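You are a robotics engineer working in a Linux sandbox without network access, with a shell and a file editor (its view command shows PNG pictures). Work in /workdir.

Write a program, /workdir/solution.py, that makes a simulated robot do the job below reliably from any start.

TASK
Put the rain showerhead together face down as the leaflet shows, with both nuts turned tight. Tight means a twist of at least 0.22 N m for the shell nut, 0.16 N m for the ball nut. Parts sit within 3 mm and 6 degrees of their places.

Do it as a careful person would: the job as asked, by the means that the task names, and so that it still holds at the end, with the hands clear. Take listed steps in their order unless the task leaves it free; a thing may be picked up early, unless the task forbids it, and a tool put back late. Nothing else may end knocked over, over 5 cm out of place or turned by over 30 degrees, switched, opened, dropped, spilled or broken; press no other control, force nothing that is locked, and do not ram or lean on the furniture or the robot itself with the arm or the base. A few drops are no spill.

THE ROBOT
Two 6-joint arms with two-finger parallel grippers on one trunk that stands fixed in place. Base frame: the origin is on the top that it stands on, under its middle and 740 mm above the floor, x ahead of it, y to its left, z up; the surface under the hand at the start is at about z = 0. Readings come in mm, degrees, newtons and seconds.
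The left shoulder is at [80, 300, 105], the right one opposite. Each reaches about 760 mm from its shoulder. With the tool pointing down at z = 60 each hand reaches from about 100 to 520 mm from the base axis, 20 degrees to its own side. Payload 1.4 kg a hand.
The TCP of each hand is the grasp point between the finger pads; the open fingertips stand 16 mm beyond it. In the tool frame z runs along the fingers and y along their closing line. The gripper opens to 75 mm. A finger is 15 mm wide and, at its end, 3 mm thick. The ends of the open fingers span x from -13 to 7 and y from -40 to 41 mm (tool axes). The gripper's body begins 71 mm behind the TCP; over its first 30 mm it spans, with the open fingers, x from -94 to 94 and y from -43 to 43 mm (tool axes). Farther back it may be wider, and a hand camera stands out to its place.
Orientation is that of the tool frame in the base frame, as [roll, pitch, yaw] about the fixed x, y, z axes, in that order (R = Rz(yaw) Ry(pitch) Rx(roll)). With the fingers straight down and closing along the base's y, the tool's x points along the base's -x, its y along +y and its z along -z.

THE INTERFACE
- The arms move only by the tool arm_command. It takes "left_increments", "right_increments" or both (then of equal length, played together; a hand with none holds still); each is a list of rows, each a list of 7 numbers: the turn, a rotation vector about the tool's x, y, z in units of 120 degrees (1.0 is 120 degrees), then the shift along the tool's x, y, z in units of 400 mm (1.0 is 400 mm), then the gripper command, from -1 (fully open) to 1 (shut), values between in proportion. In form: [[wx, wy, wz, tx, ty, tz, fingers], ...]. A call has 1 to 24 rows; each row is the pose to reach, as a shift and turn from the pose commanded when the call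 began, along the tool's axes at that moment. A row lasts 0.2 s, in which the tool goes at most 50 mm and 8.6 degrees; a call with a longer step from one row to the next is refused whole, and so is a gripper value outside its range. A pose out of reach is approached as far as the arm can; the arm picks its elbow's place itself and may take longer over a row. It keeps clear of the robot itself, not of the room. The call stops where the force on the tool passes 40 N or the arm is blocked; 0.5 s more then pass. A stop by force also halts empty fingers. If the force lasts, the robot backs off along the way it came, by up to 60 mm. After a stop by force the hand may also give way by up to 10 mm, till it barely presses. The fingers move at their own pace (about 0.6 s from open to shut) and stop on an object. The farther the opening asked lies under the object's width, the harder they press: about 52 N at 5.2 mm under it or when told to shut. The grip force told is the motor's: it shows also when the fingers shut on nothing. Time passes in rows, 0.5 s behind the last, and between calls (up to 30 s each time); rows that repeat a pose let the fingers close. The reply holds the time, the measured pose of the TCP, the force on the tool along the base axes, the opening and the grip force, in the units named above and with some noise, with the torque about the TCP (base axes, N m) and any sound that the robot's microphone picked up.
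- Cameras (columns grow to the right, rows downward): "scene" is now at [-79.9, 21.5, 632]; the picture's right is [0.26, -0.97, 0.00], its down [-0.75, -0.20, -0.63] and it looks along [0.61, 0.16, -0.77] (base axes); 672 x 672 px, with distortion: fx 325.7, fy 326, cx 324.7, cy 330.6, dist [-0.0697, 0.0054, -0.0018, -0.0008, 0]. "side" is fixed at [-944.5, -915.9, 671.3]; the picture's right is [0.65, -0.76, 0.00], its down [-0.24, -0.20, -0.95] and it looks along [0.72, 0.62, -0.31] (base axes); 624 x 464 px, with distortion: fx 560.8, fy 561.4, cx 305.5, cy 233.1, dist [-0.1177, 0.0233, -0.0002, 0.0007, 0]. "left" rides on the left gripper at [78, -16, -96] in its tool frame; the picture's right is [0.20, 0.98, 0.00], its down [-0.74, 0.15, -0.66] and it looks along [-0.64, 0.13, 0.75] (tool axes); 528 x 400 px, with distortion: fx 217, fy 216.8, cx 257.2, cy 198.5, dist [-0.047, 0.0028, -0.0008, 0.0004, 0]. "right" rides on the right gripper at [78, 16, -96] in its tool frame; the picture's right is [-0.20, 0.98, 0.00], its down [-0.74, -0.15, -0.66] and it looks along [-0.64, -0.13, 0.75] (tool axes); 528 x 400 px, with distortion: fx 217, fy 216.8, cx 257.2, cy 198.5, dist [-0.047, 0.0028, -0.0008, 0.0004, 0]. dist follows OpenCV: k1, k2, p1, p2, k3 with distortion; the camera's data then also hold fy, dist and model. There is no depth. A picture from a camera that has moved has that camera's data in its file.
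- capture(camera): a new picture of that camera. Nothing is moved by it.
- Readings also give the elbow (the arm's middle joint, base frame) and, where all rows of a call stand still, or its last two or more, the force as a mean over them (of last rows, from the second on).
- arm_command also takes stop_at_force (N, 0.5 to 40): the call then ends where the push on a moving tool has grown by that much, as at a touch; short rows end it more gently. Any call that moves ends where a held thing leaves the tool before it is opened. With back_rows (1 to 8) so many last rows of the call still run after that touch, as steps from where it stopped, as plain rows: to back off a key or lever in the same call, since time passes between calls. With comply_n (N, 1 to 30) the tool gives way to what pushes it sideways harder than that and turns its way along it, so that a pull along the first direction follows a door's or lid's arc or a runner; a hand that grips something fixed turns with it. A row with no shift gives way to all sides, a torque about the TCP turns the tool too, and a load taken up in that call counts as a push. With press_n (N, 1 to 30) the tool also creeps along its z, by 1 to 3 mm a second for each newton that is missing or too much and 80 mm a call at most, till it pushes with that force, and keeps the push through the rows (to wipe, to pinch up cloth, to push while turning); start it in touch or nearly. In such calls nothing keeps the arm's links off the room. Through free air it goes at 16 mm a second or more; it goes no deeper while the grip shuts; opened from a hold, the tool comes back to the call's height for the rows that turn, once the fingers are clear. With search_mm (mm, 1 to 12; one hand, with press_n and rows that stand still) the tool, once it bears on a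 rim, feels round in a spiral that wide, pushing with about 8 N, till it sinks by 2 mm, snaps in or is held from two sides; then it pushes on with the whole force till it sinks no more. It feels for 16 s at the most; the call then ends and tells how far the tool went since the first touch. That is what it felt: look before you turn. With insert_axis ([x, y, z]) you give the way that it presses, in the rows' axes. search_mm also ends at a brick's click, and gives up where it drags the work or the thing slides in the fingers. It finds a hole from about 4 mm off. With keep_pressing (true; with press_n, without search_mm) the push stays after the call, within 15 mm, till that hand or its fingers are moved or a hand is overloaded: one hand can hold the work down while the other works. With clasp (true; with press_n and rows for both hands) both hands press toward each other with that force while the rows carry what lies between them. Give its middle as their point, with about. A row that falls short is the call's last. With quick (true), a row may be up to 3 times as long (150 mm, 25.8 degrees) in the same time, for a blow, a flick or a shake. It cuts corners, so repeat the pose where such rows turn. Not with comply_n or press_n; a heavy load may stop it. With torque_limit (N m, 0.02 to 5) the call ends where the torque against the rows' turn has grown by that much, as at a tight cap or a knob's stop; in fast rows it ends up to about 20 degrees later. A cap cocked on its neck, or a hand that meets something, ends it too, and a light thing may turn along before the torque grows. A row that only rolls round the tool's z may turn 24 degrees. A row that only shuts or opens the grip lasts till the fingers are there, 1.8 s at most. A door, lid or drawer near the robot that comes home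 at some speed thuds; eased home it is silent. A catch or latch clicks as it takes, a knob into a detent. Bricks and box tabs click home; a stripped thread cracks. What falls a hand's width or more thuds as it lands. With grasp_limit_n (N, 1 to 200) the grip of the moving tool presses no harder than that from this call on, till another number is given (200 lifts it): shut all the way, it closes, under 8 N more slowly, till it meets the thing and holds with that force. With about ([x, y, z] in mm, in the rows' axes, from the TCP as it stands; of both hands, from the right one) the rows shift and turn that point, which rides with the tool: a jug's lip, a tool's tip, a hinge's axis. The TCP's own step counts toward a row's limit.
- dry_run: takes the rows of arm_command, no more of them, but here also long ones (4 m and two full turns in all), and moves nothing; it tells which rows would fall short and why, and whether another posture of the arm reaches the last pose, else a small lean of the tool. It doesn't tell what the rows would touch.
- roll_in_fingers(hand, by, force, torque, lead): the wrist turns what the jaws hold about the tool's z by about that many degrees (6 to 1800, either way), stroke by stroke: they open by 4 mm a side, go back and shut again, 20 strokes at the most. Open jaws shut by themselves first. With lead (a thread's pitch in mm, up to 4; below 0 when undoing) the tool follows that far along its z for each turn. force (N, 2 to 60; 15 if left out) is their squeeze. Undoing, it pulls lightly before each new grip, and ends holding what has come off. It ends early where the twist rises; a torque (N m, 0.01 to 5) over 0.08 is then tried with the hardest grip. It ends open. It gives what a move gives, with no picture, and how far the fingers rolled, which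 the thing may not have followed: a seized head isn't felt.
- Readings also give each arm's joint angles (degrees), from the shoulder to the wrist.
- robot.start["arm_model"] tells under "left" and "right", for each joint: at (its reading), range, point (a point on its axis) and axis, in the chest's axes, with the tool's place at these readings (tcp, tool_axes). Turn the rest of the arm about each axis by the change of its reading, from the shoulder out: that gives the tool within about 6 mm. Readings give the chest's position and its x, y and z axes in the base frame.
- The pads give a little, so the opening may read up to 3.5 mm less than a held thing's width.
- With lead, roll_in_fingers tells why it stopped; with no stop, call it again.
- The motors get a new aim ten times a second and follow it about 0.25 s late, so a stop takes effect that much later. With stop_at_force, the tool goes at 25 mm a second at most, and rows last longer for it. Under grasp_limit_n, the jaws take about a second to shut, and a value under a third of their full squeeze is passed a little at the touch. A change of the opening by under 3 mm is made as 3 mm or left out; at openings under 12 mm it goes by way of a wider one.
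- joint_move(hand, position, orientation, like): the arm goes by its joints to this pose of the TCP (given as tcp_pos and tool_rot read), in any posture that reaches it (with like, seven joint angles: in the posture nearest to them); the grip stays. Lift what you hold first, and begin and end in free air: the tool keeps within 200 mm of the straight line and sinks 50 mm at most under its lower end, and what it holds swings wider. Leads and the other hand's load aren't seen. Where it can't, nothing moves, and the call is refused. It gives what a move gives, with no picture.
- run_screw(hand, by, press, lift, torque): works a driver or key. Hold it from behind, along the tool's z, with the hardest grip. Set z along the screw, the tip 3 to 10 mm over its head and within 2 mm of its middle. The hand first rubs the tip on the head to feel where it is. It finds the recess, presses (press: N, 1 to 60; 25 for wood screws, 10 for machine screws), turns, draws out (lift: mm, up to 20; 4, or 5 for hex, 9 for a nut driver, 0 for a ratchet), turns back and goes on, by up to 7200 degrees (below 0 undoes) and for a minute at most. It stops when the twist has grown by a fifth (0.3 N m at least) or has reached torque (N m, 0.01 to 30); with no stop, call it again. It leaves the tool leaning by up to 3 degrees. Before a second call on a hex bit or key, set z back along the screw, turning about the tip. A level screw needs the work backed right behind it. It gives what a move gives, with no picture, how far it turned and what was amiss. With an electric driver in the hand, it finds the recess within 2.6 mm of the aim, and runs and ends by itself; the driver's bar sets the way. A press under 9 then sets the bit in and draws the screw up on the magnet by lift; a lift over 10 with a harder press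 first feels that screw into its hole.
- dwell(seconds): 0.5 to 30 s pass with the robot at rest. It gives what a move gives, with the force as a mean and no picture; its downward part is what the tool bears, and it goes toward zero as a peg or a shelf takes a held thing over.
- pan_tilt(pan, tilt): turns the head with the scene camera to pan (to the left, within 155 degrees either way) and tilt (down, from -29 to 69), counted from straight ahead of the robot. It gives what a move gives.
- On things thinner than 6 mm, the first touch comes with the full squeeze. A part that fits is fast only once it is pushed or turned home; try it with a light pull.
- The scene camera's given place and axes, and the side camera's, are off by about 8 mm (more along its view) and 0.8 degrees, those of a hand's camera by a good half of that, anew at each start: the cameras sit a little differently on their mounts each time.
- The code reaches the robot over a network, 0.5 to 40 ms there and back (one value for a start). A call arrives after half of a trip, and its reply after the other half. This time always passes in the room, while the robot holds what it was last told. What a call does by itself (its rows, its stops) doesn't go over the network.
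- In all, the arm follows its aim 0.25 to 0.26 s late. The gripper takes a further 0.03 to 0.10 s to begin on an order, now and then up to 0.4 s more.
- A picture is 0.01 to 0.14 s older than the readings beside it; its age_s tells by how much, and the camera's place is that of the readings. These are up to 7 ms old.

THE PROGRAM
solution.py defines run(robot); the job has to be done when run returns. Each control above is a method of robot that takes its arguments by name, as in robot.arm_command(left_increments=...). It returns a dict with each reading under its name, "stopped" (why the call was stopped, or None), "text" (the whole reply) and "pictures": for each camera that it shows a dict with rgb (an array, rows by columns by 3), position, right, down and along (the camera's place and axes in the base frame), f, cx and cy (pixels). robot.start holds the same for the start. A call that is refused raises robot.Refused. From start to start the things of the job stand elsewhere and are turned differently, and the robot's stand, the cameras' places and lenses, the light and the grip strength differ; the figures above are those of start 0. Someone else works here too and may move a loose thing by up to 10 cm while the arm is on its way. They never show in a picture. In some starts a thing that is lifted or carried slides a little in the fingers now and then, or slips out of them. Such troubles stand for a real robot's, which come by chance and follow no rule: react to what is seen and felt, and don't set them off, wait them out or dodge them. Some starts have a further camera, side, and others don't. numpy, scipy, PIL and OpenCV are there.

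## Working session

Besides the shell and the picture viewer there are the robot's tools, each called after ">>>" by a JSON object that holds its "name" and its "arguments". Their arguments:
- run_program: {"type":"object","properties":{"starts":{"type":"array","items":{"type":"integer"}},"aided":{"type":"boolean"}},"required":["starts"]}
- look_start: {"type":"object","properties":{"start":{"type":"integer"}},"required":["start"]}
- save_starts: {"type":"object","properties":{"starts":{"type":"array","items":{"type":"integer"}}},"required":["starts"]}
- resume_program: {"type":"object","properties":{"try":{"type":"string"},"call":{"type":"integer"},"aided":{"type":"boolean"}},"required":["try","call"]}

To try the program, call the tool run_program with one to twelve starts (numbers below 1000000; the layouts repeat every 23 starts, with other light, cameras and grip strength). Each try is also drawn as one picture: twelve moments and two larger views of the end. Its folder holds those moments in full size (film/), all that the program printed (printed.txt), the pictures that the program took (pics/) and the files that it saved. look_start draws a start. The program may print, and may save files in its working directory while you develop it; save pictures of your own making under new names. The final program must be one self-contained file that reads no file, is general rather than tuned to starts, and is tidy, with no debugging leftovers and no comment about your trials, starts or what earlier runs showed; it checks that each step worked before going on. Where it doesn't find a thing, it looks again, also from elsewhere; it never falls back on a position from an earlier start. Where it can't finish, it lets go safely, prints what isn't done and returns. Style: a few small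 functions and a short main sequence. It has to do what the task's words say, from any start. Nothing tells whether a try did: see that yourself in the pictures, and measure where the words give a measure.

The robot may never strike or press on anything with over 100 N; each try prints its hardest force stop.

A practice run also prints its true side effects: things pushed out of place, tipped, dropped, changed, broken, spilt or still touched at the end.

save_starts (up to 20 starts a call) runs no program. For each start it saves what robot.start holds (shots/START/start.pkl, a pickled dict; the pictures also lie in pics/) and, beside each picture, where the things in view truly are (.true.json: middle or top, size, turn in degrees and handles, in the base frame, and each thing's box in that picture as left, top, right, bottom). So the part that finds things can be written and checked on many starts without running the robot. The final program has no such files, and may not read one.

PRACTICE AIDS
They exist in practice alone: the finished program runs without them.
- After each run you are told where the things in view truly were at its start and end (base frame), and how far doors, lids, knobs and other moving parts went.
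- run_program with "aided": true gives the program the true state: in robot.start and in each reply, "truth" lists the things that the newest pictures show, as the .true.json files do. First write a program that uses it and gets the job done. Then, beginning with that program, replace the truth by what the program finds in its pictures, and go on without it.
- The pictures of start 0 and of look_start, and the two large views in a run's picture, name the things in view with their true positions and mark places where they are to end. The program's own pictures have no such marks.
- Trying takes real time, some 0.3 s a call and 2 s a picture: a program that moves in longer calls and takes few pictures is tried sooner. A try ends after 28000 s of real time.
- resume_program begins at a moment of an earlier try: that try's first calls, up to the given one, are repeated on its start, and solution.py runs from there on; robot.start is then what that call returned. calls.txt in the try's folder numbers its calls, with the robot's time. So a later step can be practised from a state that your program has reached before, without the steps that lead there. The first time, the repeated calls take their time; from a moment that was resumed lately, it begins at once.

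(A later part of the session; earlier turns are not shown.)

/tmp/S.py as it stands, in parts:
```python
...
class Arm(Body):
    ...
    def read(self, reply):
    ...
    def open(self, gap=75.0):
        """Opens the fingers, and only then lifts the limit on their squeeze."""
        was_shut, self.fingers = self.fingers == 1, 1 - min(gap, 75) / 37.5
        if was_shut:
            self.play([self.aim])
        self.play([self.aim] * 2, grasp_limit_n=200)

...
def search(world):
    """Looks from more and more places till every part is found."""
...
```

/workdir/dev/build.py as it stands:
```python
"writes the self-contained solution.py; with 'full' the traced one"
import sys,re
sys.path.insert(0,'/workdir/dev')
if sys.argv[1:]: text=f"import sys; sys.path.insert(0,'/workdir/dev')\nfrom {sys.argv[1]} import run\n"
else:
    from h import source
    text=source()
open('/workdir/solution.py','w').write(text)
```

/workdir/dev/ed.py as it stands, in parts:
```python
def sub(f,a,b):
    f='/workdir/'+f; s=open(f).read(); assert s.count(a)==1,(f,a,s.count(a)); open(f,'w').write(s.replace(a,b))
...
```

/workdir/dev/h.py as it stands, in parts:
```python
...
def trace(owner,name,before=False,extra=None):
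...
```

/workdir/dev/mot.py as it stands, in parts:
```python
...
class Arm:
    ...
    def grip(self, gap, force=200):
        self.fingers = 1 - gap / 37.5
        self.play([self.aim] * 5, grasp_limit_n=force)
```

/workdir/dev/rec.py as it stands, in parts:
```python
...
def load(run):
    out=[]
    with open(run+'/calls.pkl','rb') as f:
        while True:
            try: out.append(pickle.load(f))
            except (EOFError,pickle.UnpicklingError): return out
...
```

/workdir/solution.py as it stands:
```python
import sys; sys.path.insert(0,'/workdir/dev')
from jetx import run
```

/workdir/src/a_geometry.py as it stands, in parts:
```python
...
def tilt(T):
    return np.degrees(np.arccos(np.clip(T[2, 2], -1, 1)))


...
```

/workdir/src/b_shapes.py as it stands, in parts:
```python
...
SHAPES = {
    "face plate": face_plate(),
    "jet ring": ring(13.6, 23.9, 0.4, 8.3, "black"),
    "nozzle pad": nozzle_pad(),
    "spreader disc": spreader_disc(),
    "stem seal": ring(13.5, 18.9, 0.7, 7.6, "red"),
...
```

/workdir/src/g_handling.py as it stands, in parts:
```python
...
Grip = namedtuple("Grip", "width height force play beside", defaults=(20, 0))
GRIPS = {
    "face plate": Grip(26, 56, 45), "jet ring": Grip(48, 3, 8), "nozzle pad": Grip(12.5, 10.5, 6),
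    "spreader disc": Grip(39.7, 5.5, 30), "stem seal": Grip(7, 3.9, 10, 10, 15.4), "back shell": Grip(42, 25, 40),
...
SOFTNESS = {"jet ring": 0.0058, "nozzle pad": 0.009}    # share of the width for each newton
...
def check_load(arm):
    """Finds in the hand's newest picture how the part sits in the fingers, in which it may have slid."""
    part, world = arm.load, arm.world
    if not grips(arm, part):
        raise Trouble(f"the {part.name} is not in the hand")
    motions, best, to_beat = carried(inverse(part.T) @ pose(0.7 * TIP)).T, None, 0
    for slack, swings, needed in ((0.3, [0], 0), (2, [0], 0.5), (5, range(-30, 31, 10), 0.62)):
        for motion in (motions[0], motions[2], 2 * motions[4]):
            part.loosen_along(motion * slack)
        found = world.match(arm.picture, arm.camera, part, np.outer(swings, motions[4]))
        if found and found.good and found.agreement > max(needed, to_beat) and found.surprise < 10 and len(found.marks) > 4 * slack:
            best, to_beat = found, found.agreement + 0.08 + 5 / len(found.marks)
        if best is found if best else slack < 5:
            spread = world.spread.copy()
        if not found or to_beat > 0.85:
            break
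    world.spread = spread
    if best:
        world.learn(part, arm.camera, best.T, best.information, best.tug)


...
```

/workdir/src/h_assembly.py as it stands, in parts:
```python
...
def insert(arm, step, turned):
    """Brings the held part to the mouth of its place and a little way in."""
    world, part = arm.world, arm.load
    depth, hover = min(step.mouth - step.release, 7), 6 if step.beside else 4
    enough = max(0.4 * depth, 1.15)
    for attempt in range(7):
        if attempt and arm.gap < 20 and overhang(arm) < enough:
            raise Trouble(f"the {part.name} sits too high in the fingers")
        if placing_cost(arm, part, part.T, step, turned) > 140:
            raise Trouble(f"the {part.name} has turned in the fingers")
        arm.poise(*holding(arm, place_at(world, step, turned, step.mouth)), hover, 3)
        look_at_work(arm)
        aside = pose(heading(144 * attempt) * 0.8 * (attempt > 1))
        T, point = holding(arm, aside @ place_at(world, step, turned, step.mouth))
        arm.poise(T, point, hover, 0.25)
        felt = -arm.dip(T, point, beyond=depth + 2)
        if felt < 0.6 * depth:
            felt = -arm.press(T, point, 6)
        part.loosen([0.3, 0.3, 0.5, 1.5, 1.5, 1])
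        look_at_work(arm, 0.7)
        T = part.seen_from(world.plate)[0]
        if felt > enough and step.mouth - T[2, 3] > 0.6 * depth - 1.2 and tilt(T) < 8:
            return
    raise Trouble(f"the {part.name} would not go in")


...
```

```bash
cd /workdir/dev; python jets.py 055 | awk '{f=$0; sub(/.* F */,"",f); split(f,a,">"); if (a[1]+0<5) print}' | head -50
```

```text
055_start1002 r1 lean 13 gap 45.0>46.3 F 4.7>11.0 off  0.0  0.0 move  0.1  0.5  -8.9 z73 t0>1
055_start1002 r1 lean 13 gap 46.5>47.3 F 2.9> 6.2 off -0.6 -0.8 move  0.2  0.2  -9.7 z73 t0>1
055_start1002 r1 lean 14 gap 46.3>46.8 F 1.6> 3.8 off  0.5  0.8 move  0.0  0.4 -11.6 z72 t1>4
055_start64   l1 lean 17 gap 44.8>46.2 F 4.1>11.4 off  0.8  0.6 move  0.1 -0.4 -13.5 z71 t0>5
055_start64   l1 lean 17 gap 44.5>45.1 F 4.9> 8.0 off -0.6  0.8 move -0.1  0.1 -10.4 z74 t1>0
055_start64   l1 lean 17 gap 44.8>46.1 F 4.3>12.0 off  0.0  0.0 move  0.3 -0.1 -10.1 z73 t0>1
055_start64   l1 lean 17 gap 45.8>46.6 F 2.6> 5.7 off  0.0  0.0 move  0.3 -0.4 -11.5 z74 t1>1
055_start64   l1 lean 18 gap 46.0>46.6 F 1.6> 5.0 off  0.0  0.0 move  0.7 -0.6 -11.7 z72 t1>1
055_start71   r1 lean 14 gap 46.4>47.1 F 3.5>21.3 off  0.0  0.0 move  0.3 -0.0 -11.9 z71 t1>0
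055_start71   r1 lean 14 gap 45.1>46.9 F 4.6> 7.4 off -0.9  0.4 move  0.6 -0.2 -14.3 z72 t1>1
055_start71   r1 lean 14 gap 45.1>46.5 F 4.7>11.6 off  0.0  0.0 move  0.5  0.1 -12.1 z73 t0>0
055_start74   r1 lean 13 gap 46.0>46.4 F 1.9> 5.5 off -0.8  0.6 move  0.2 -0.4 -13.1 z73 t1>1
055_start74   r1 lean 12 gap 44.8>45.8 F 4.5>11.3 off -0.1  1.4 move  0.3 -0.3 -14.2 z72 t1>2
055_start74   r1 lean 13 gap 46.0>46.6 F 2.7> 5.8 off  0.5 -1.3 move  0.2  0.2 -12.1 z73 t1>1
055_start74   r1 lean 13 gap 45.2>46.4 F 4.3>11.5 off -0.8  0.6 move  0.4  0.2 -11.2 z75 t0>2
055_start76   l1 lean 12 gap 44.7>46.0 F 4.8>22.4 off  0.2  1.4 move -0.2 -0.4 -12.0 z72 t1>1
055_start76   l1 lean 13 gap 44.7>46.0 F 4.6>10.5 off  0.0  0.0 move -0.2 -0.4 -10.0 z72 t0>1
055_start76   l1 lean 13 gap 46.5>47.3 F 2.5> 6.5 off -0.9 -0.4 move  0.2 -0.2  -8.8 z74 t0>2
055_start76   l1 lean 12 gap 46.5>47.1 F 2.7> 5.5 off -0.5  0.8 move -0.0 -0.5  -9.9 z73 t1>4
055_start79   r1 lean 15 gap 46.5>46.9 F 2.4> 6.6 off  0.8 -0.6 move  0.3  0.6 -10.6 z74 t0>16
055_start79   r1 lean 15 gap 44.9>45.9 F 4.4>12.3 off  0.0  0.0 move  0.2  0.3 -11.4 z72 t0>1
055_start79   r1 lean 15 gap 45.9>46.5 F 2.5> 5.7 off  0.0  0.0 move  0.2 -0.0 -12.3 z71 t1>1
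055_start79   r1 lean 14 gap 46.5>46.9 F 1.1> 3.0 off  0.3 -1.4 move  0.7  0.8 -13.1 z73 t1>1
055_start79   r1 lean 15 gap 44.6>46.2 F 4.6>13.7 off  0.0  0.0 move  0.3  0.2 -11.6 z72 t0>1
055_start79   r1 lean 35 gap 44.6>46.2 F 4.6> 7.4 off -0.5 -0.9 move -0.2  0.3 -11.9 z72 t0>2
055_start80   r1 lean 14 gap 46.0>46.5 F 2.4> 5.8 off  0.0  0.0 move  0.0  0.5 -11.4 z71 t0>4
055_start80   r1 lean 14 gap 46.5>47.3 F 2.8> 5.4 off  0.0  0.0 move  0.3  0.2 -12.8 z71 t0>3
055_start84   l1 lean 15 gap 46.4>46.9 F 3.1> 5.4 off  0.0  0.0 move  0.1 -0.1 -12.7 z73 t0>7
055_start84   l1 lean 14 gap 46.1>46.8 F 3.5> 7.6 off  0.0  0.0 move  0.2  0.7 -10.4 z72 t0>1
055_start84   l1 lean 14 gap 46.2>47.0 F 3.8> 7.6 off  0.0  0.0 move  0.3 -0.5 -12.0 z72 t1>0
```

```bash
cd /workdir/dev; grep -E "load (#[0-9./]+ )+\[" ../runs/05[234]_*/trace.txt | cut -c9-140; echo; grep -cE "load +\[" ../runs/05[234]_*/trace.txt | awk -F: '{s+=$2} END {print s}'; grep -E " load .*\[ *-?0\. +-?0\. +-?0\. +-?0\. +-?0\. +-?0\. *\]" ../runs/05[234]_*/trace.txt | cut -c9-140 | head -60
```

```text
052_start70/trace.txt: 789  948  load #0.38/1/60 #0.39/1/60 #0.36/0/60 [0. 0. 0. 0. 0. 0.]
052_start70/trace.txt: 808  967   load #0.41/0/47 #0.41/0/47 #0.25/20/25 [0. 0. 0. 0. 0. 0.]
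052_start71/trace.txt:  62   72   load #0.72/30/292 #0.72/29/292 #0.72/30/292 [0. 0. 0. 0. 0. 0.]
053_start77/trace.txt: 158  184   load #0.37/7/76 #0.37/2/76 #0.34/11/41 [0. 0. 0. 0. 0. 0.]
053_start77/trace.txt: 163  189   load #0.32/1/51 #0.34/2/51 #0.34/3/34 [0. 0. 0. 0. 0. 0.]
053_start77/trace.txt: 168  193   load #0.39/1/42 #0.39/1/42 #0.38/3/33 [0. 0. 0. 0. 0. 0.]
053_start77/trace.txt: 173  198   load #0.31/1/42 #0.31/0/42 #0.41/9/34 [0. 0. 0. 0. 0. 0.]
053_start78/trace.txt:1067 1245   load #0.31/3/58 #0.43/11/58 #0.48/11/58 [0. 0. 0. 0. 0. 0.]
053_start79/trace.txt: 146  161   load #0.37/2/62 #0.46/11/62 #0.49/2/53 [0. 0. 0. 0. 0. 0.]
054_start80/trace.txt: 164  198   load #0.12/0/120 #0.19/5/120 #0.20/23/111 [0. 0. 0. 0. 0. 0.]
054_start87/trace.txt: 200  237   load #0.41/14/74 #0.45/2/74 #0.45/14/38 [0. 0. 0. 0. 0. 0.]

0
052_start26/trace.txt: 231  252   load #0.39/21/80 0.49/3/80 0.58/14/30 [0. 0. 0. 0. 0. 0.]
052_start26/trace.txt: 517  548  load 0.87/0/292 [-0. -0.  0.  0.  0.  0.]
052_start26/trace.txt: 520  550   load 0.89/0/291 [-0. -0.  0.  0. -0. -0.]
052_start42/trace.txt: 559  622    load 0.70/0/168 0.71/0/168 0.70/0/168 [-0.  0.  0.  0.  0. -0.]
052_start65/trace.txt: 468  496  load 0.87/0/296 [ 0. -0. -0.  0. -0.  0.]
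052_start66/trace.txt: 546  561  load 0.87/0/291 [-0. -0.  0. -0.  0.  0.]
052_start67/trace.txt: 141  165   load 0.80/0/360 [-0. -0.  0. -0.  0. -0.]
052_start67/trace.txt: 503  543  load 0.92/0/287 [-0. -0. -0.  0. -0.  0.]
052_start68/trace.txt: 556  514  load 0.85/0/291 [-0. -0.  0. -0.  0. -0.]
052_start69/trace.txt: 440  466  load 0.88/0/282 [-0. -0.  0. -0.  0.  0.]
052_start69/trace.txt: 566  613   load 0.81/0/148 [ 0. -0.  0. -0. -0. -0.]
052_start70/trace.txt: 789  948  load #0.38/1/60 #0.39/1/60 #0.36/0/60 [0. 0. 0. 0. 0. 0.]
052_start70/trace.txt: 808  967   load #0.41/0/47 #0.41/0/47 #0.25/20/25 [0. 0. 0. 0. 0. 0.]
052_start71/trace.txt:  62   72   load #0.72/30/292 #0.72/29/292 #0.72/30/292 [0. 0. 0. 0. 0. 0.]
052_start71/trace.txt: 186  216   load 0.46/13/73 0.62/12/73 #0.45/9/53 [0. 0. 0. 0. 0. 0.]
052_start71/trace.txt: 501  591  load 0.89/0/291 [-0. -0. -0.  0. -0.  0.]
052_start72/trace.txt: 434  480  load 0.92/0/286 [-0. -0.  0.  0. -0.  0.]
053_start1000/trace.txt:  67   78   load #0.25/4/298 #0.92/31/298 0.92/23/298 [0. 0. 0. 0. 0. 0.]
053_start1001/trace.txt: 185  191   load 0.74/0/390 0.74/0/390 0.74/0/390 [ 0. -0.  0.  0. -0.  0.]
053_start73/trace.txt:  71   79   load 0.86/0/291 [-0.  0.  0.  0.  0. -0.]
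053_start73/trace.txt: 117  134   load 0.68/0/378 0.68/0/378 0.68/0/378 [-0. -0. -0.  0. -0.  0.]
053_start73/trace.txt: 497  540   load 0.75/0/289 0.75/0/289 0.75/0/289 [ 0. -0. -0. -0. -0.  0.]
053_start74/trace.txt: 399  438  load 0.54/11/67 0.62/11/67 0.56/20/67 [0. 0. 0. 0. 0. 0.]
053_start74/trace.txt: 462  525  load 0.81/0/290 [ 0. -0. -0.  0. -0.  0.]
053_start75/trace.txt: 459  515  load 0.87/0/290 [0. 0. 0. 0. 0. 0.]
053_start75/trace.txt: 504  565   load 0.89/0/88 [ 0. -0. -0. -0. -0. -0.]
053_start76/trace.txt: 496  522  load 0.86/0/289 [-0. -0.  0.  0. -0.  0.]
053_start77/trace.txt: 158  184   load #0.37/7/76 #0.37/2/76 #0.34/11/41 [0. 0. 0. 0. 0. 0.]
053_start77/trace.txt: 163  189   load #0.32/1/51 #0.34/2/51 #0.34/3/34 [0. 0. 0. 0. 0. 0.]
053_start77/trace.txt: 168  193   load #0.39/1/42 #0.39/1/42 #0.38/3/33 [0. 0. 0. 0. 0. 0.]
053_start77/trace.txt: 173  198   load #0.31/1/42 #0.31/0/42 #0.41/9/34 [0. 0. 0. 0. 0. 0.]
053_start77/trace.txt: 441  462  load 0.86/0/291 [ 0. -0.  0. -0.  0. -0.]
053_start78/trace.txt: 102  116   load #0.30/5/77 #0.39/11/77 0.54/7/82 [0. 0. 0. 0. 0. 0.]
053_start78/trace.txt: 225  248  load 0.64/22/50 0.59/13/50 0.57/5/50 [0. 0. 0. 0. 0. 0.]
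053_start78/trace.txt:1067 1245   load #0.31/3/58 #0.43/11/58 #0.48/11/58 [0. 0. 0. 0. 0. 0.]
053_start79/trace.txt:  90  103   load 0.77/0/392 [ 0. -0. -0. -0. -0.  0.]
053_start79/trace.txt: 146  161   load #0.37/2/62 #0.46/11/62 #0.49/2/53 [0. 0. 0. 0. 0. 0.]
054_start1001/trace.txt:  58   64   load 0.73/0/388 0.73/0/388 0.73/0/388 [ 0. -0.  0.  0. -0.  0.]
054_start1001/trace.txt: 413  453  load 0.89/0/292 [-0.  0.  0. -0. -0. -0.]
054_start1002/trace.txt: 433  484  load 0.90/0/293 [-0. -0.  0.  0. -0. -0.]
054_start80/trace.txt:  67   78   load 0.92/0/292 [ 0. -0. -0.  0.  0. -0.]
054_start80/trace.txt: 155  183   load #0.42/28/108 #0.40/7/108 0.56/13/83 [0. 0. 0. 0. 0. 0.]
054_start80/trace.txt: 164  198   load #0.12/0/120 #0.19/5/120 #0.20/23/111 [0. 0. 0. 0. 0. 0.]
054_start80/trace.txt: 320  372   load 0.92/0/59 [-0. -0.  0. -0. -0.  0.]
054_start81/trace.txt: 387  425  load 0.86/0/292 [-0. -0.  0. -0. -0. -0.]
054_start82/trace.txt: 452  515  load 0.87/0/289 [-0. -0.  0. -0. -0. -0.]
054_start82/trace.txt: 497  565   load 0.80/0/77 [ 0. -0.  0.  0.  0. -0.]
054_start83/trace.txt: 462  464   load 0.95/0/285 [-0. -0.  0.  0. -0. -0.]
054_start84/trace.txt: 558  568  load 0.87/0/292 [ 0.  0. -0.  0. -0. -0.]
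054_start86/trace.txt:  83   92   load 0.75/0/369 0.74/0/369 0.74/0/369 [ 0. -0. -0. -0. -0.  0.]
054_start86/trace.txt: 396  429  load 0.90/0/290 [-0.  0.  0.  0. -0.  0.]
054_start87/trace.txt: 150  180   load #0.54/34/107 0.60/11/107 #0.47/5/79 [0. 0. 0. 0. 0. 0.]
054_start87/trace.txt: 162  196   load 0.44/23/138 0.48/5/138 0.61/3/118 [0. 0. 0. 0. 0. 0.]
054_start87/trace.txt: 200  237   load #0.41/14/74 #0.45/2/74 #0.45/14/38 [0. 0. 0. 0. 0. 0.]
```

```bash
cd /workdir/dev; grep -hE " shut [LR] 6 " ../runs/05[234]_*/trace.txt | awk '{g=$(NF-1); f=$NF; printf "%.1f %.1f %.1f\n", g, f, 2.2*(12.5-g)-1.3}' | sort -n | awk 'NR%4==0' | tr '\n' '|'
```

```text
10.7 21.7 2.7|10.8 19.4 2.4|10.9 18.4 2.2|10.9 19.1 2.2|10.9 20.8 2.2|10.9 23.8 2.2|11.0 19.7 2.0|11.7 8.4 0.5|11.8 6.2 0.2|11.8 6.9 0.2|11.8 7.3 0.2|11.8 7.6 0.2|11.8 8.3 0.2|11.9 5.9 0.0|11.9 6.4 0.0|11.9 6.6 0.0|11.9 6.8 0.0|11.9 7.2 0.0|11.9 7.7 0.0|12.0 5.3 -0.2|12.0 5.9 -0.2|12.0 6.2 -0.2|12.0 6.3 -0.2|12.0 6.3 -0.2|12.0 6.6 -0.2|12.0 6.8 -0.2|12.0 6.9 -0.2|12.0 7.1 -0.2|12.0 7.2 -0.2|12.0 7.5 -0.2|12.0 7.7 -0.2|12.1 5.6 -0.4|12.1 6.3 -0.4|12.1 6.8 -0.4|12.1 7.1 -0.4|12.1 7.8 -0.4|12.2 4.7 -0.6|12.2 5.5 -0.6|12.2 5.8 -0.6|12.2 6.2 -0.6|12.2 6.4 -0.6|12.2 6.5 -0.6|12.2 6.8 -0.6|12.2 7.0 -0.6|12.2 7.5 -0.6|12.4 3.8 -1.1|12.4 4.3 -1.1|12.4 5.6 -1.1|12.5 3.7 -1.3|12.5 4.4 -1.3|12.5 4.5 -1.3|12.5 5.1 -1.3|12.6 4.5 -1.5|12.7 3.8 -1.7|12.8 3.2 -2.0|
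```

```bash
cd /workdir/dev; cat > sq3.py <<'E'
import sys,re,glob,numpy as np
from rec import load
for f in sorted(glob.glob('/workdir/runs/054_start8[0-5]/trace.txt')):
    L=open(f).read().split('\n'); E={e['n']:e['data']['reply'] for e in load(f[:-10]) if e['name'] in('arm_command','joint_move')}; cur=None
    for l in L:
        m=re.search(r' shut ([LR]) (\d+)',l)
        if m:
            if cur: print(*cur)
            cur=[] if m.group(2)=='6' else None; hand='left' if m.group(1)=='L' else 'right'
        if cur is not None and (m or ' load ' in l):
            r=E[max(k for k in E if k<=int(l[:4]))]; cur.append(f"{r[hand+'_finger_gap']:.1f}/{r[hand+'_gripper_force']:.0f}")
E
python sq3.py | head -40
```

```text
12.0/7 12.0/6 12.0/7 12.0/6 12.0/7
10.9/19 10.9/18 10.9/18 10.9/18 10.9/19
12.0/7 12.0/7 12.0/7 12.0/7 12.0/7
12.0/7 12.0/6 12.0/7 12.0/7 12.0/6
12.2/6 12.2/6 12.2/6 12.2/6 12.2/6
12.5/4 12.5/4 12.5/4
12.5/4 12.5/5 12.5/5 12.5/4 12.5/4
12.6/4 12.6/5 12.6/5 12.6/5 12.6/5
10.9/21 10.9/21 10.9/20 10.9/21 10.9/21
12.6/5 12.6/5 12.6/4 12.6/5 12.6/5
12.2/6 12.2/5 12.2/5 12.2/5 12.2/6
12.2/8 12.2/8 12.2/7 12.2/7 12.2/7
12.6/5 12.6/5 12.6/5 12.6/5 12.6/5
12.2/6 12.2/6 12.2/6
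11.9/8 11.9/8 11.9/7 11.9/7 11.9/7
10.8/20 10.8/20 10.8/20 10.8/20 10.8/20
11.9/6 11.9/6 11.9/7 11.9/7 11.9/6
12.2/6 12.2/7 11.9/6 11.9/6 12.2/6 12.2/7
12.4/6 12.4/5 12.4/5 12.4/5 12.4/4
11.9/7 11.9/7 11.9/7 11.9/7 11.9/8
12.0/7 12.0/6 12.0/7
12.5/4 12.5/4 12.5/4 12.5/4 12.5/4 13.0/7
10.8/19 10.8/19 10.8/19 10.8/20 10.8/19
12.0/6 12.0/6 12.0/7 12.0/6 12.0/7
12.0/6 12.0/6 12.0/6 12.0/7 12.0/6
12.2/4 12.2/4 12.2/5 12.2/4 12.2/5
12.0/6 12.0/6 12.0/5 12.0/6 12.0/6
11.8/7 11.8/6 11.8/7
11.8/8 11.8/7 11.8/7 11.8/8 11.8/7
12.4/4 12.4/4 12.4/4 12.4/4 12.4/4
11.9/6 11.9/6 11.9/7 11.9/7 11.9/7 12.0/7
12.5/4 12.5/3 12.6/4
12.7/4 12.6/3 12.6/3 12.6/3 12.6/3
11.8/7 11.8/7 11.8/7 11.8/7 11.8/6
11.9/6 11.9/7 11.9/6 11.9/6 11.9/6
12.0/6 11.9/6 11.9/6 11.9/7 12.0/6
12.0/7 12.0/7 12.0/7
10.9/19 10.9/19 10.9/19
12.5/5 12.2/5 12.2/5
12.0/7 12.0/8 12.0/7 12.0/7 12.0/7
```

```bash
cd /workdir/dev; ./T 054_80 125 215 170 | grep -v "travel\|look R\b.*xxx" | head -90
```

```text
 125 150 look R jering:0.79/0
 127 153 dip R [323.3 -472.8 19.9] [1.2 0. 16. ] = -0.35 [1] [-0.4 0.3 -0.2] [-3. 2.9 0.2] 
 128 156 shut R 8 [1] 44.20 6.90
 128 156 take_hold = R [8]
 130 157 load 0.88/3/120 [0.3 -0.4 -0.3 -0.8 -0.4 0. ]
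 135 167 watch L 76 [2] [135. 290.1 159.7]
 136 167 look R faplat:0.87/1
 136 167 load 0.81/2/120 [0.2 -0.2 -0.2 -0.1 -0. -0.1]
 137 167 look L faplat:0.66/1 jering:0.79/3
 137 167 >insert R jet_ring 60
 139 169 look R faplat:0.82/1
 139 169 load 0.78/3/120 [0.1 -0.1 -0.1 -0. -0.1 0.1]
 140 169 look L faplat:0.66/3 jering:0.80/2
 146 177 dip R [227.9 -3.9 95.1] [2.3 -0.1 19.1] 9 = -8.81 [1] [-8.9 0.7 0. ] [-2.5 -3.8 -0.1] jet ring: est [228.7 -1.6 71.4] tilt 1.9 true [228 -3 73] y109 t11
 147 177 look R faplat:0.74/0
 147 177 load 0.51/3/106 #0.39/3/106 0.72/2/85 [-0.8 0.6 3. -6.7 -8.9 -0.5]
 148 177 look L faplat:0.67/0 jering:0.53/17
 150 179 look R faplat:0.83/2
 150 179 load 0.69/4/125 0.76/3/125 0.75/2/125 [-0.1 0.1 0.3 0.3 0.7 -0. ]
 151 179 look L faplat:0.68/2 jering:0.83/4
 154 183 dip R [229.1 -0.9 93.9] [1.1 -0.3 17.8] 9 = -6.06 [1] [-5.9 1. -0.3] [-2.5 -3.2 1.2] jet ring: est [229.5 -0.8 74.2] tilt 2.1 true [229 -1 74] y105 t16
 155 183 look R faplat:0.78/3
 155 183 load #0.42/28/108 #0.40/7/108 0.56/13/83 [0. 0. 0. 0. 0. 0.]
 156 183 look L faplat:0.65/0 #jering:0.30/2/c0.7
 156 183 >slide_home R jet_ring 60
 157 186 TEXT stopped in row 10 (right hand): the held thing left the tool; the commanded pose is now the measured one
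 158 187 !slide_home Trouble('the right arm stopped: stopped in row 10 (right hand): the held thing left the tool; the commanded pose is now the measured one')
 158 187 >recover . jet_ring
 162 194 >set_down R [300.5 -166.7 0. ]
 164 198 load #0.12/0/120 #0.19/5/120 #0.20/23/111 [0. 0. 0. 0. 0. 0.]
 166 201 dip R [300.9 -166.7 17.8] [1.1 -0.3 17.7] 2 = -0.38 [1] [-0.4 0.4 0. ] [-5.4 -1.9 3.2] jet ring: est [300.7 -166.5 3.8] tilt 0.3 true [302 -168 57] y63 t16
 170 205 look R jering:0.79/5
 172 208 >search .
 172 208 >fit jet_ring jet_ring
 173 208 choose_grasp jet_ring (15,25,0,35,-10) . = (8.43,28.45,15,R) [1]
 173 208 >take_hold jet_ring (8.43,28.45,15,R)
 177 211 look R nopad:0.84/0 bajoin:0.64/1 faplat:0.82/4 shnut:0.90/0
 177 211 look R jering:0.81/0
 179 214 look R jering:0.81/0
 180 215 dip R [306.3 -165.2 19.7] [1.2 0. 16. ] = -0.77 [1] [-0.8 -0.3 -0.4] [-3.8 -2.6 0.2] 
 181 218 shut R 8 [1] 42.60 9.70
 181 218 take_hold = R [8]
 183 220 load 0.85/2/117 [0.3 -0.5 0. -0.3 -0.7 -0.2]
 188 227 watch L 76 [3] [137.3 289.9 157.9]
 189 227 look R faplat:0.86/1
 189 227 load 0.80/2/118 [0.2 -0.2 -0.2 -0.1 -0.1 -0. ]
 190 227 look L faplat:0.66/0 jering:0.75/4
 190 227 >insert R jet_ring 60
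 192 229 look R faplat:0.81/1
 192 229 load 0.75/4/117 [0.1 -0.1 -0.1 -0.1 -0.2 0.1]
 193 229 look L faplat:0.66/1 jering:0.83/1
 195 233 dip R [228.8 -2.8 94. ] [0.9 -0. 18. ] 9 = -9.23 [1] [-9.3 0.8 -0.3] [-1.5 -2.5 0.3] jet ring: est [230.4 -0. 71.2] tilt 1.8 true [229 -1 71] y102 t2
 196 233 look R faplat:0.79/1
 196 233 load 0.59/1/94 0.63/2/94 0.65/0/94 [-0.3 -0.1 0.2 0.5 -0. -0. ]
 197 233 look L faplat:0.66/0 jering:0.67/2
 197 233 >slide_home R jet_ring 60
 199 235 look R faplat:0.70/1
 199 235 load 0.48/6/76 0.53/3/76 0.53/2/76 [-0.2 0. 0.1 -0.2 -0. 0.1]
 200 235 look L faplat:0.65/0 jering:0.57/1
 203 240 press R [228.1 -3.5 24.2] [1.1 -0.3 17.6] 7 = 2.16 [2] [2.9 -0.2 0.4] jet ring: est [229.6 0.1 13.7] tilt 0.1 true [229 -1 13] y99 t0
 204 240 look R faplat:0.74/1
 204 240 load 0.57/2/56 0.63/2/56 0.68/5/43 [0.2 0. 0.3 -0.9 -0.5 -0.3]
 205 240 look L faplat:0.67/0 jering:0.65/2
 208 244 press R [228.3 -3.4 24.1] [1. -0.1 17.5] 11 = 1.90 [2] [2.9 -0.1 0.5] jet ring: est [229.5 0.4 13.8] tilt 0.3 true [229 -1 14] y99 t1
 209 244 look R faplat:0.71/0
 209 244 load 0.60/1/54 0.60/2/54 0.69/12/34 [-0. -0. 0.1 -0.5 -0.3 -0.4]
 210 244 look L faplat:0.67/0 jering:0.61/2
 213 249 press R [228.5 -3.4 24. ] [0.9 -0.1 17.4] 15 = 1.26 [2] [2.7 -0.2 0.7] jet ring: est [229.3 0.2 13.6] tilt 0.5 true [229 -1 14] y100 t1
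 215 251 >inspect R jet_ring jet_ring
```

```bash
cd /workdir/dev; cat ed.py; grep -n "squash\|SOFTNESS" ../src/*.py *.py | cut -c1-170
```

```text
def sub(f,a,b):
    f='/workdir/'+f; s=open(f).read(); assert s.count(a)==1,(f,a,s.count(a)); open(f,'w').write(s.replace(a,b))
def between(f,a,b,new):
    "replaces from the start of a up to the start of b (or the end)"
    f='/workdir/'+f; s=open(f).read(); i=s.index(a); j=s.index(b,i+1) if b else len(s); open(f,'w').write(s[:i]+new+s[j:])
../src/d_world.py:84:        self.name, self.shape, self.known, self.squash = name, SHAPES[name], False, 0.0
../src/d_world.py:99:        self.known, self.fallen, self.squash, self.misses = False, False, 0.0, 0
../src/d_world.py:108:    def squashed(self, marks):
../src/d_world.py:111:        return marks - np.outer((marks[:, :3] - self.shape.middle) @ across * self.squash, np.r_[across, 0, 0, 0, 0])
../src/d_world.py:176:        return part.squashed(marks[free[:len(marks)]]), points[free[len(marks):]]
../src/d_world.py:196:        depth = np.r_[inverse(found.T)[:3, 3] * (0.002 + part.squash / 5), 0, 0, 0]
../src/g_handling.py:14:SOFTNESS = {"jet ring": 0.0058, "nozzle pad": 0.009}    # share of the width for each newton
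../src/g_handling.py:171:    part.squash = SOFTNESS.get(part.name, 0) * max(arm.squeeze, 2.2 * (grip.width - arm.gap) - 1.3)
../src/g_handling.py:223:    part.squash = 0.0
jetx.py:18:        if a.load.name=='jet ring': a.load.squash=.0058*max(2.2*(48-a.gap)-1.3,0)
refeed.py:16:    p.squash=S.SOFTNESS.get(p.name,0)*arm.squeeze; S.check_load(arm)
```

```bash
cd /workdir/dev; cat > /tmp/e.py <<'E'
import sys; sys.path.insert(0,'/workdir/dev')
from ed import *
sub('src/d_world.py',"self.name, self.shape, self.known, self.squash = name, SHAPES[name], False, 0.0","self.name, self.shape, self.known = name, SHAPES[name], False")
sub('src/d_world.py',"self.known, self.fallen, self.squash, self.misses = False, False, 0.0, 0","self.known, self.fallen, self.misses = False, False, 0")
sub('src/d_world.py','''    def squashed(self, marks):''','''    def squash(self):
        """By what share of its width a rubber part is pressed in by the hand that holds it."""
        if self.parent not in self.world.arms:
            return 0.0
        return {"jet ring": max(47.4 - self.parent.gap, 0) / 78, "nozzle pad": self.parent.squeeze / 111}.get(self.name, 0.0)

    def squashed(self, marks):''')
sub('src/d_world.py',"across * self.squash,","across * self.squash(),")
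sub('src/d_world.py',"part.squash / 5","part.squash() / 5")
sub('src/g_handling.py','''SOFTNESS = {"jet ring": 0.0058, "nozzle pad": 0.009}    # share of the width for each newton\n''','')
sub('src/g_handling.py','''    part.squash = SOFTNESS.get(part.name, 0) * max(arm.squeeze, 2.2 * (grip.width - arm.gap) - 1.3)\n''','')
sub('src/g_handling.py','''    part.squash = 0.0\n''','')
sub('src/g_handling.py','Grip(48, 3, 8)','Grip(48, 3, 4)')
sub('src/g_handling.py','''    world.spread = spread
    if best:
''','''    world.spread = spread
    part.misses = (part.misses + 1) * bool(found and not best and len(found.marks) > 80)
    if best:
''')
sub('src/h_assembly.py',"0.6 * depth - 1.2 and tilt(T) < 8:","0.6 * depth - 1.2 and tilt(T) < 8 and not part.misses:")
E
python /tmp/e.py; cd ..; (python dev/fake.py 14 & python dev/fake.py 21 0.01; wait) 2>&1 | tail -6; python dev/build.py full; cat dev/ck.txt; cat src/a_geometry.py src/b_shapes.py
```

```text
nozzle pad: the nozzle pad is not in the hand
nozzle pad: the nozzle pad is not in the hand
fell ball nut 90 -42 [350. 233. 109.]
ball nut: the ball nut is not in the hand
laid ball nut 87 [389. 224.  15.]
21 done 16 1090  895 TIME real 36.81 cpu 36.98
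"""Puts the rain showerhead together, face down, in the leaflet's order."""
from collections import namedtuple
from contextlib import suppress
from itertools import product
from types import SimpleNamespace

import cv2
import numpy as np
from scipy import ndimage
from scipy.linalg import block_diag
from scipy.spatial import ConvexHull
from scipy.spatial.transform import Rotation

# ---------------------------------------------------------------- geometry
# Lengths are in mm, angles in degrees, poses are 4 x 4 matrices.

UP = np.array([0.0, 0.0, 1.0])
ANY = 1e3    # a length or an angle so large that it sets no limit


def pose(position=(0, 0, 0), rotation=np.eye(3)):
    T = np.eye(4)
    T[:3, :3], T[:3, 3] = rotation, position
    return T


def turn(vector):
    return cv2.Rodrigues(np.radians(np.asarray(vector, float)))[0]


def turn_vector(rotation):
    return Rotation.from_matrix(rotation).as_rotvec(degrees=True)


def inverse(T):
    return pose(-T[:3, :3].T @ T[:3, 3], T[:3, :3].T)


def apply(T, points):
    return np.asarray(points, float) @ T[:3, :3].T + T[:3, 3]


def upright(position, yaw=0.0):
    return pose(position, turn([0, 0, yaw]))


def raised(T, height):
    return pose([0, 0, height]) @ T


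def nudged(T, change):
    """T shifted by change[:3] and turned by change[3:], both in its own axes."""
    return T @ pose(change[:3], turn(change[3:]))


def difference(A, B):
    """The change that nudges A onto B."""
    D = inverse(A) @ B
    return np.r_[D[:3, 3], turn_vector(D[:3, :3])]


def tilt(T):
    return np.degrees(np.arccos(np.clip(T[2, 2], -1, 1)))


def bearing(vector):
    return np.degrees(np.arctan2(vector[1], vector[0]))


def heading(angle):
    return np.array([np.cos(np.radians(angle)), np.sin(np.radians(angle)), 0.0])


def wrap(angle, period=360.0):
    return (angle + period / 2) % period - period / 2


def norm(v):
    return np.linalg.norm(v, axis=-1)


def unit(v):
    return v / np.maximum(norm(v), 1e-9)[..., None]


# -------------------------------------------------------------- kinematics
# Joints: swing, shoulder, elbow, wrist pitch, wrist yaw, roll. Poses count from the arm's foot.

BASES = {"left": np.array([60.0, 300.0, 0.0]), "right": np.array([60.0, -300.0, 0.0])}
SHOULDER = np.array([20.0, 0.0, 105.0])
UPPER_ARM = np.array([0.0, 0.0, 264.0])
FOREARM = np.array([-60.0, 0.0, 245.0])
WRIST = np.array([0.0, 0.0, 74.0])
HAND = np.array([44.0, 0.0, 166.3])
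JOINT_LOW = np.array([-145.0, -85.0, 3.0, -87.5, -86.0, -117.5])
JOINT_HIGH = np.array([145.0, 115.0, 172.0, 87.5, 86.0, 117.5])


def chain(q):
    """The shoulder, elbow, two wrist points and TCP, and the tool's rotation."""
    swing = turn([0, 0, q[0]])
    points = [swing @ SHOULDER]
    for link, pitch in zip((UPPER_ARM, FOREARM, WRIST), np.cumsum(q[1:4])):
        R = swing @ turn([0, pitch, 0])
        points.append(points[-1] + R @ link)
    R = R @ turn([q[4], 0, 0]) @ turn([0, 0, q[5]])
    return np.array(points + [points[-1] + R @ HAND]), R


def forward(q):
    points, R = chain(q)
    return pose(points[-1], R)


def joints_for(T):
    """Joint angles for a tool pose; beyond reach the elbow comes out under its limit."""
    centre = T[:3, 3] - T[:3, :3] @ HAND
    swing = bearing(centre)
    M = turn([0, 0, -swing]) @ T[:3, :3]
    pitch = np.degrees(np.arctan2(M[0, 2], M[2, 2])) % 360
    yaw = -np.degrees(np.arcsin(np.clip(M[1, 2], -1, 1)))
    roll = np.degrees(np.arctan2(M[1, 0], M[1, 1]))
    x, _, z = turn([0, 0, -swing]) @ centre - turn([0, pitch, 0]) @ WRIST - SHOULDER
    a, b = norm(UPPER_ARM), norm(FOREARM)
    bend = np.arccos(np.clip((x * x + z * z - a * a - b * b) / (2 * a * b), -1, 1))
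    shoulder = np.degrees(np.arctan2(x, z) - np.arctan2(b * np.sin(bend), a + b * np.cos(bend)))
    elbow = np.degrees(bend - np.arctan2(FOREARM[0], FOREARM[2]))
    return np.array([swing, shoulder, elbow, pitch - shoulder - elbow, yaw, roll])


def spare_travel(q):
    return min((q - JOINT_LOW).min(), (JOINT_HIGH - q).min())


def gravity_torques(q):
    """About what the arm's weight puts on each joint, in N m."""
    points, R = chain(np.r_[0, q[1:]])
    centres = np.vstack([(points[:3] + points[1:4]) / 2, points[3] + R @ [10, 0, 70]])
    weights = np.array([0.0128, 0.0098, 0.0059, 0.0088])
    x, y = (centres[3] - points[3])[:2] * weights[3]
    pitching = [weights[k:] @ (centres[k:, 0] - points[k, 0]) for k in range(3)]
    return np.array([0, *pitching, -y * np.cos(np.radians(q[1:4].sum())), R[:, 2] @ [-y, x, 0]])


def pointing(position, facing, lean=0.0):
    """A tool pose with the fingers down, leaning forward along the bearing that its camera faces."""
    return pose(position, turn([0, 0, facing]) @ turn([0, 180 - lean, 0]))
from a_geometry import *

# ------------------------------------------------------------------ shapes
# A mark is a short piece of something visible: its point, its direction and its look.

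EDGE, BRIGHT_LINE, DARK_LINE = 0, 1, 2


def circle(radius, z, look=EDGE, centre=(0, 0, 0), span=360):
    count = int(min(radius * span / 180 + 10, 60))
    a = np.radians((np.arange(count) + 0.5) / count * span - span / 2)
    points = np.c_[radius * np.cos(a), radius * np.sin(a), z + 0 * a] + centre
    return np.c_[points, -np.sin(a), np.cos(a), 0 * a, look + 0 * a]


def stroke(start, end, count, look=EDGE):
    start, end = np.array([start, end], float)
    points = start + np.outer((np.arange(count) + 0.5) / count, end - start)
    return np.c_[points, np.tile([*unit(end - start), look], (count, 1))]


def dot(radius, angle, z):
    point = heading(angle) * radius + UP * z
    return np.vstack([stroke(point - axis, point + axis, 1, DARK_LINE) for axis in np.eye(3)[:2]])


def mirrored(*marks):
    return np.vstack([np.vstack(marks) * [1, side, 1, 1, side, 1, 1] for side in (1, -1)])


def sixfold(*marks):
    m = np.vstack(marks)
    turns = [turn([0, 0, 60 * k]) for k in range(6)]
    return np.vstack([np.c_[m[:, :3] @ R, m[:, 3:6] @ R, m[:, 6]] for R in turns])


class Block:
    """A convex solid."""

    def __init__(self, corners):
        self.corners = np.array(corners, float)
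        self.planes = np.unique(ConvexHull(self.corners).equations.round(4), axis=0)

    def hides(self, points, eye, margin=2.0):
        near, far = (p @ self.planes[:, :3].T + self.planes[:, 3] - margin for p in (points, eye))
        crossing = near / (near - far + 1e-9)
        enters = np.where(near > far, crossing, 0).max(1, initial=0)
        return enters < np.where(near > far, 1, crossing).min(1, initial=1)


class Balls:
    """A solid made of balls (x, y, z, radius)."""

    def __init__(self, balls):
        self.balls = balls

    def hides(self, points, eye):
        balls = self.balls[norm(self.balls[:, :3] - eye) > 190]
        centres, rays = balls[:, :3] - eye, unit(points - eye)
        along = np.clip(rays @ centres.T, 0, norm(points - eye)[:, None])
        return np.any(norm(along[..., None] * rays[:, None] - centres) < balls[:, 3], axis=1)


class Shape:
    """A turned part, from its profile of (radius, height), with the origin under its middle.

    Its marks are the profile's corners unless others are given; fine ones show only from near by.
    """

    def __init__(self, profile, colour=None, marks=None, extra=(), fine=(), slab=None, period=0):
        self.profile = np.array(profile, float)
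        self.colour, self.fine, self.slab, self.period = colour, fine, slab, period
        corners = [circle(r, z) for r, z in profile if r > 0]
        self.marks = np.vstack([*(marks or corners), *extra])
        self.radius = max(norm(self.marks[:, :2]).max(), self.profile[:, 0].max())
        self.height = self.profile[:, 1].max()
        self.tiers = [(self.radius, min(self.height, 13)), *[(r, z) for r, z in profile if z > 13]]
        self.middle = UP * self.height / 2
        self.extent = np.hypot(self.radius, self.height / 2)
        section = np.zeros((320, 320), np.uint8)
        cv2.fillPoly(section, [np.int32(self.profile * 4 + [0, 4])], 1)
        self.section = cv2.erode(section, np.ones((3, 3))) > 0
        steps = np.diff(self.profile, axis=0)
        self.walls = np.array([[*(start + step * (k + 0.5) / count), *unit(step[::-1] * [1, -1])]
                               for start, step in zip(self.profile, steps)
                               for count in [int(norm(step) / 3.14) + 1] for k in range(count)])
        self.points = self.surface()

    def hides(self, points, eye):
        hidden = self.slab.hides(points, eye, -0.3) if self.slab else np.zeros(len(points), bool)
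        rays = unit(eye - points)
        along = np.sum((self.middle - points) * rays, axis=1)
        half = np.sqrt(np.maximum(self.extent ** 2 + along ** 2 - norm(self.middle - points) ** 2, 0))
        near = (half > 0) & (along + half > 0)
        steps = np.linspace(np.maximum(along - half, 0.7), along + half, int(self.extent * 0.6) + 12).T[near]
        x, y, z = np.moveaxis(points[near, None] + steps[..., None] * rays[near, None], 2, 0)
        cells = np.clip([z * 4 + 4.5, np.sqrt(x * x + y * y) * 4 + 0.5], 0, 319).astype(int)
        hidden[near] |= self.section[tuple(cells)].any(1)
        return hidden

    def outline(self, eye):
        """The marks, and the lines along which the outer walls turn away from the eye."""
        r, z, out, up = self.walls[self.walls[:, 2] > 0.1].T
        cosine = (out * r + up * (z - eye[2])) / (out * norm(eye[:2]) + 1e-9)
        marks = [self.marks, *(self.fine if norm(eye) < 220 else ())]
        for side in (1, -1):
            a = np.arctan2(eye[1], eye[0]) + side * np.arccos(np.clip(cosine, -1, 1))
            points = np.c_[r * np.cos(a), r * np.sin(a), z]
            along = unit(np.cross(np.c_[out * np.cos(a), out * np.sin(a), up], points - eye))
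            marks.append(np.c_[points, along, EDGE + 0 * a][np.abs(cosine) < 1])
        return np.vstack(marks)

    def resting(self, place, angle=0, direction=0):
        """Its pose on the table with the middle over a place, tilted by an angle toward a direction."""
        R = turn([0, 0, direction]) @ turn([0, angle, 0])
        lowest = (self.profile @ R[2, ::2]).min() * (angle > 0)
        return pose((place - R @ self.middle) * [1, 1, 0] - UP * lowest, R)

    def surface(self):
        points = np.vstack([circle(r, z)[::3, :3] for r, z in self.walls[:, :2]])
        if self.slab:
            top = self.slab.corners[self.slab.corners[:, 2] > 0]
            points = np.vstack([points[::3], top * [0.5, 0.5, 1], top * [0.85, 0.85, 1]])
        return points[::len(points) // 120 + 1]


def ring(inner, outer, bottom, top, colour):
    return Shape([(inner, bottom), (outer, bottom), (outer, top), (inner, top)], colour)


def face_plate(covered=False):
    rows = [(35, 11), (46, 17), (56, 7), (56, 20), (65, 10), (65, 21)]
    sector = sixfold(mirrored(*[dot(r, angle, 3.3) for r, angle in rows]), dot(46, 0, 3.3), dot(65, 0, 3.3),
                     stroke(heading(30) * 30 + UP * 8.6, heading(30) * 68 + UP * 8.6, 6, BRIGHT_LINE))
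    face = [sector, circle(73.7, 12.9, BRIGHT_LINE), circle(26.3, 8.9, BRIGHT_LINE), circle(13, 3.3), circle(13, 46.1)]
    profile = [(0, 0), (75, 0), (75, 13), (72, 13), (72, 3), (13, 3), (13, 76), (10, 76), (10, 70), (0, 70)]
    return Shape(profile, marks=[circle(12.5, 75.6), circle(10.1, 75.5)], extra=face * (not covered), period=60 * (not covered))


def nozzle_pad():
    """The origin is under the boss and x points to the plate's rim."""
    inner, outer = np.array([-19.8, 13.4, 0]), np.array([13, 32.5, 0])
    marks = [circle(3.8, 19.5)]
    for z in (0.8, 8.4):
        arc = circle(70, z, centre=(-47.7, 0, 0), span=54)[::2]
        marks += [arc, mirrored(stroke(inner + UP * z, outer + UP * z, 9),
                                stroke(inner + UP * z, inner * [1, 0, 0] + UP * z, 3))]
    plan = np.vstack([arc[:, :3] * [1, 1, 0], inner, outer, inner * [1, -1, 0], outer * [1, -1, 0]])
    slab = Block(np.vstack([plan + UP * 0.8, plan + UP * 8.4]))
    return Shape([(3, 8), (6.2, 8), (6.2, 18), (3.8, 19.5)], "blue", marks, slab=slab, period=360)


def spreader_disc():
    holes = sixfold(circle(7.9, 4.3, centre=(48, 0, 0)))
    profile = [(13.5, 1.4), (69.0, 1.4), (69.0, 4.0), (19.8, 4.0), (19.8, 14.1), (13.5, 14.1)]
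    return Shape(profile, "white", extra=[holes], period=60)


def back_shell():
    dome = [(21 + 54 * k, 23.4 - (23.4 - 5.0) * k ** 2.6) for k in np.linspace(1, 0, 19)]
    profile = [(72, 0), (75, 0), *dome, (21, 34.3), (13.3, 34.3), (13.3, 20)]
    return Shape(profile, marks=[circle(75.1, 5.0), circle(21, 23.4), circle(21, 34.3), circle(13.3, 34.3)])


def flow_limiter():
    groove = [circle(6.1, 11.6), circle(3.0, 11.6)]
    return Shape([(0, 0.5), (8.9, 0.5), (8.9, 11.2), (0, 11.2)], "green", fine=groove)


def ball_joint():
    ball = [(12.3 * np.sin(a), 8.3 - 12.3 * np.cos(a)) for a in np.radians(np.arange(48, 141, 13))]
    profile = [(0, 0), *ball, (8, 20.6), (10.2, 20.6), (10.2, 38), (7.0, 38.6), (7.0, 30), (0, 30)]
    return Shape(profile, marks=[circle(10.2, 20.6), circle(9.7, 38.6), circle(7.0, 38.6)])


def ball_nut():
    profile = [(14, 0), (17.4, 0), (17.4, 31), (11.0, 31.8), (11.0, 29), (14, 29)]
    return Shape(profile, marks=[circle(17.4, -0.2), circle(17.3, 30.9), circle(11.0, 31.8)], fine=[circle(14.8, -0.2)])


SHAPES = {
    "face plate": face_plate(),
    "jet ring": ring(13.6, 23.9, 0.4, 8.3, "black"),
    "nozzle pad": nozzle_pad(),
    "spreader disc": spreader_disc(),
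    "stem seal": ring(13.5, 18.9, 0.7, 7.6, "red"),
    "back shell": back_shell(),
    "shell nut": ring(13.4, 20.9, 0.5, 10.3, "brass"),
    "flow limiter": flow_limiter(),
    "ball seat": ring(9.4, 12.8, 0.3, 9.2, "yellow"),
    "ball joint": ball_joint(),
    "ball nut": ball_nut(),
    "inlet strainer": Shape([(0, 0.6), (6.3, 0.6), (6.3, 7.9), (9.5, 7.9), (9.5, 15.3), (6.0, 15.3), (0, 15.3)], "orange"),
}
# The plate's ribs hide what lies lower between them, and its inner rim drowns the edges next to it.
RIBS = Shape([(13, 0), (72, 0), (72, 9), (28, 9), (28, 16), (24.2, 14.5), (24.2, 9), (13, 9)])

# The gripper in the tool frame; a finger's y counts from its inner face.
FINGER = np.array([(x, y, z) for z, back, front, thick in
                   [(16, -5, 6, 3), (6, -16, 6, 4), (-42, -55, 7, 20), (-64, -94, 7, 22)]
                   for x in (back, front) for y in (0, thick)])
FINGERS = {side: Block(FINGER * [1, side, 1]) for side in (1, -1)}
FINGER_EDGES = np.vstack([stroke((5.7, 3.5, 12.3), (6.1, 7.6, -12), 10), stroke((6.1, 7.6, -12), (6.4, 14.9, -30), 8),
                          stroke((-16.5, 0.6, 6), (-33.6, 0.6, -20), 10), stroke((5.7, 1.3, 15.6), (5.7, 2.3, 15.6), 3)])
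PALM = Block([(x, y, z) for x in (-85, -5) for y in (-45, 45) for z in (-55, -90)])
TIP = np.array([0.0, 0.0, 16.0])


def gripper_balls(gap, camera_side):
    """Balls (x, y, z, radius) that cover the fingers, the palm, the wrist and the camera."""
    finger = [(0, 2, 11, 5), (-4, 3, 0, 9), (-3, 5, -16, 10), (-20, 5, -16, 10), (-6, 9, -35, 14),
              (-35, 2, -21, 3), (-43, 2, -31, 3), (-52, 2, -42, 3),
              (-32, 9, -35, 14), (-6, 10, -55, 15), (-32, 10, -55, 15), (-58, 10, -55, 15), (-82, 10, -66, 15)]
    fingers = [(x, side * (y + gap / 2), z, r) for x, y, z, r in finger for side in (1, -1)]
    return np.array(fingers + [(-44, 0, -100, 45), (-44, 0, -160, 45), (15, 0, -120, 15), (45, 0, -115, 18),
                               (87, 16 * camera_side, -106, 23)])
```

```bash
cd /workdir; sed -i 's/not best and len(found.marks) > 80)/not best and len(found.marks) > 70)/' src/g_handling.py; (python dev/fake.py 14 & python dev/fake.py 21 0.01; wait) 2>&1 | grep done; cat solution.py
```

```text
14 done 16  882  728 TIME real 29.74 cpu 29.64
21 done 16 1090  895 TIME real 37.70 cpu 37.77
import sys; sys.path.insert(0,'/workdir/dev')
from full import run
```

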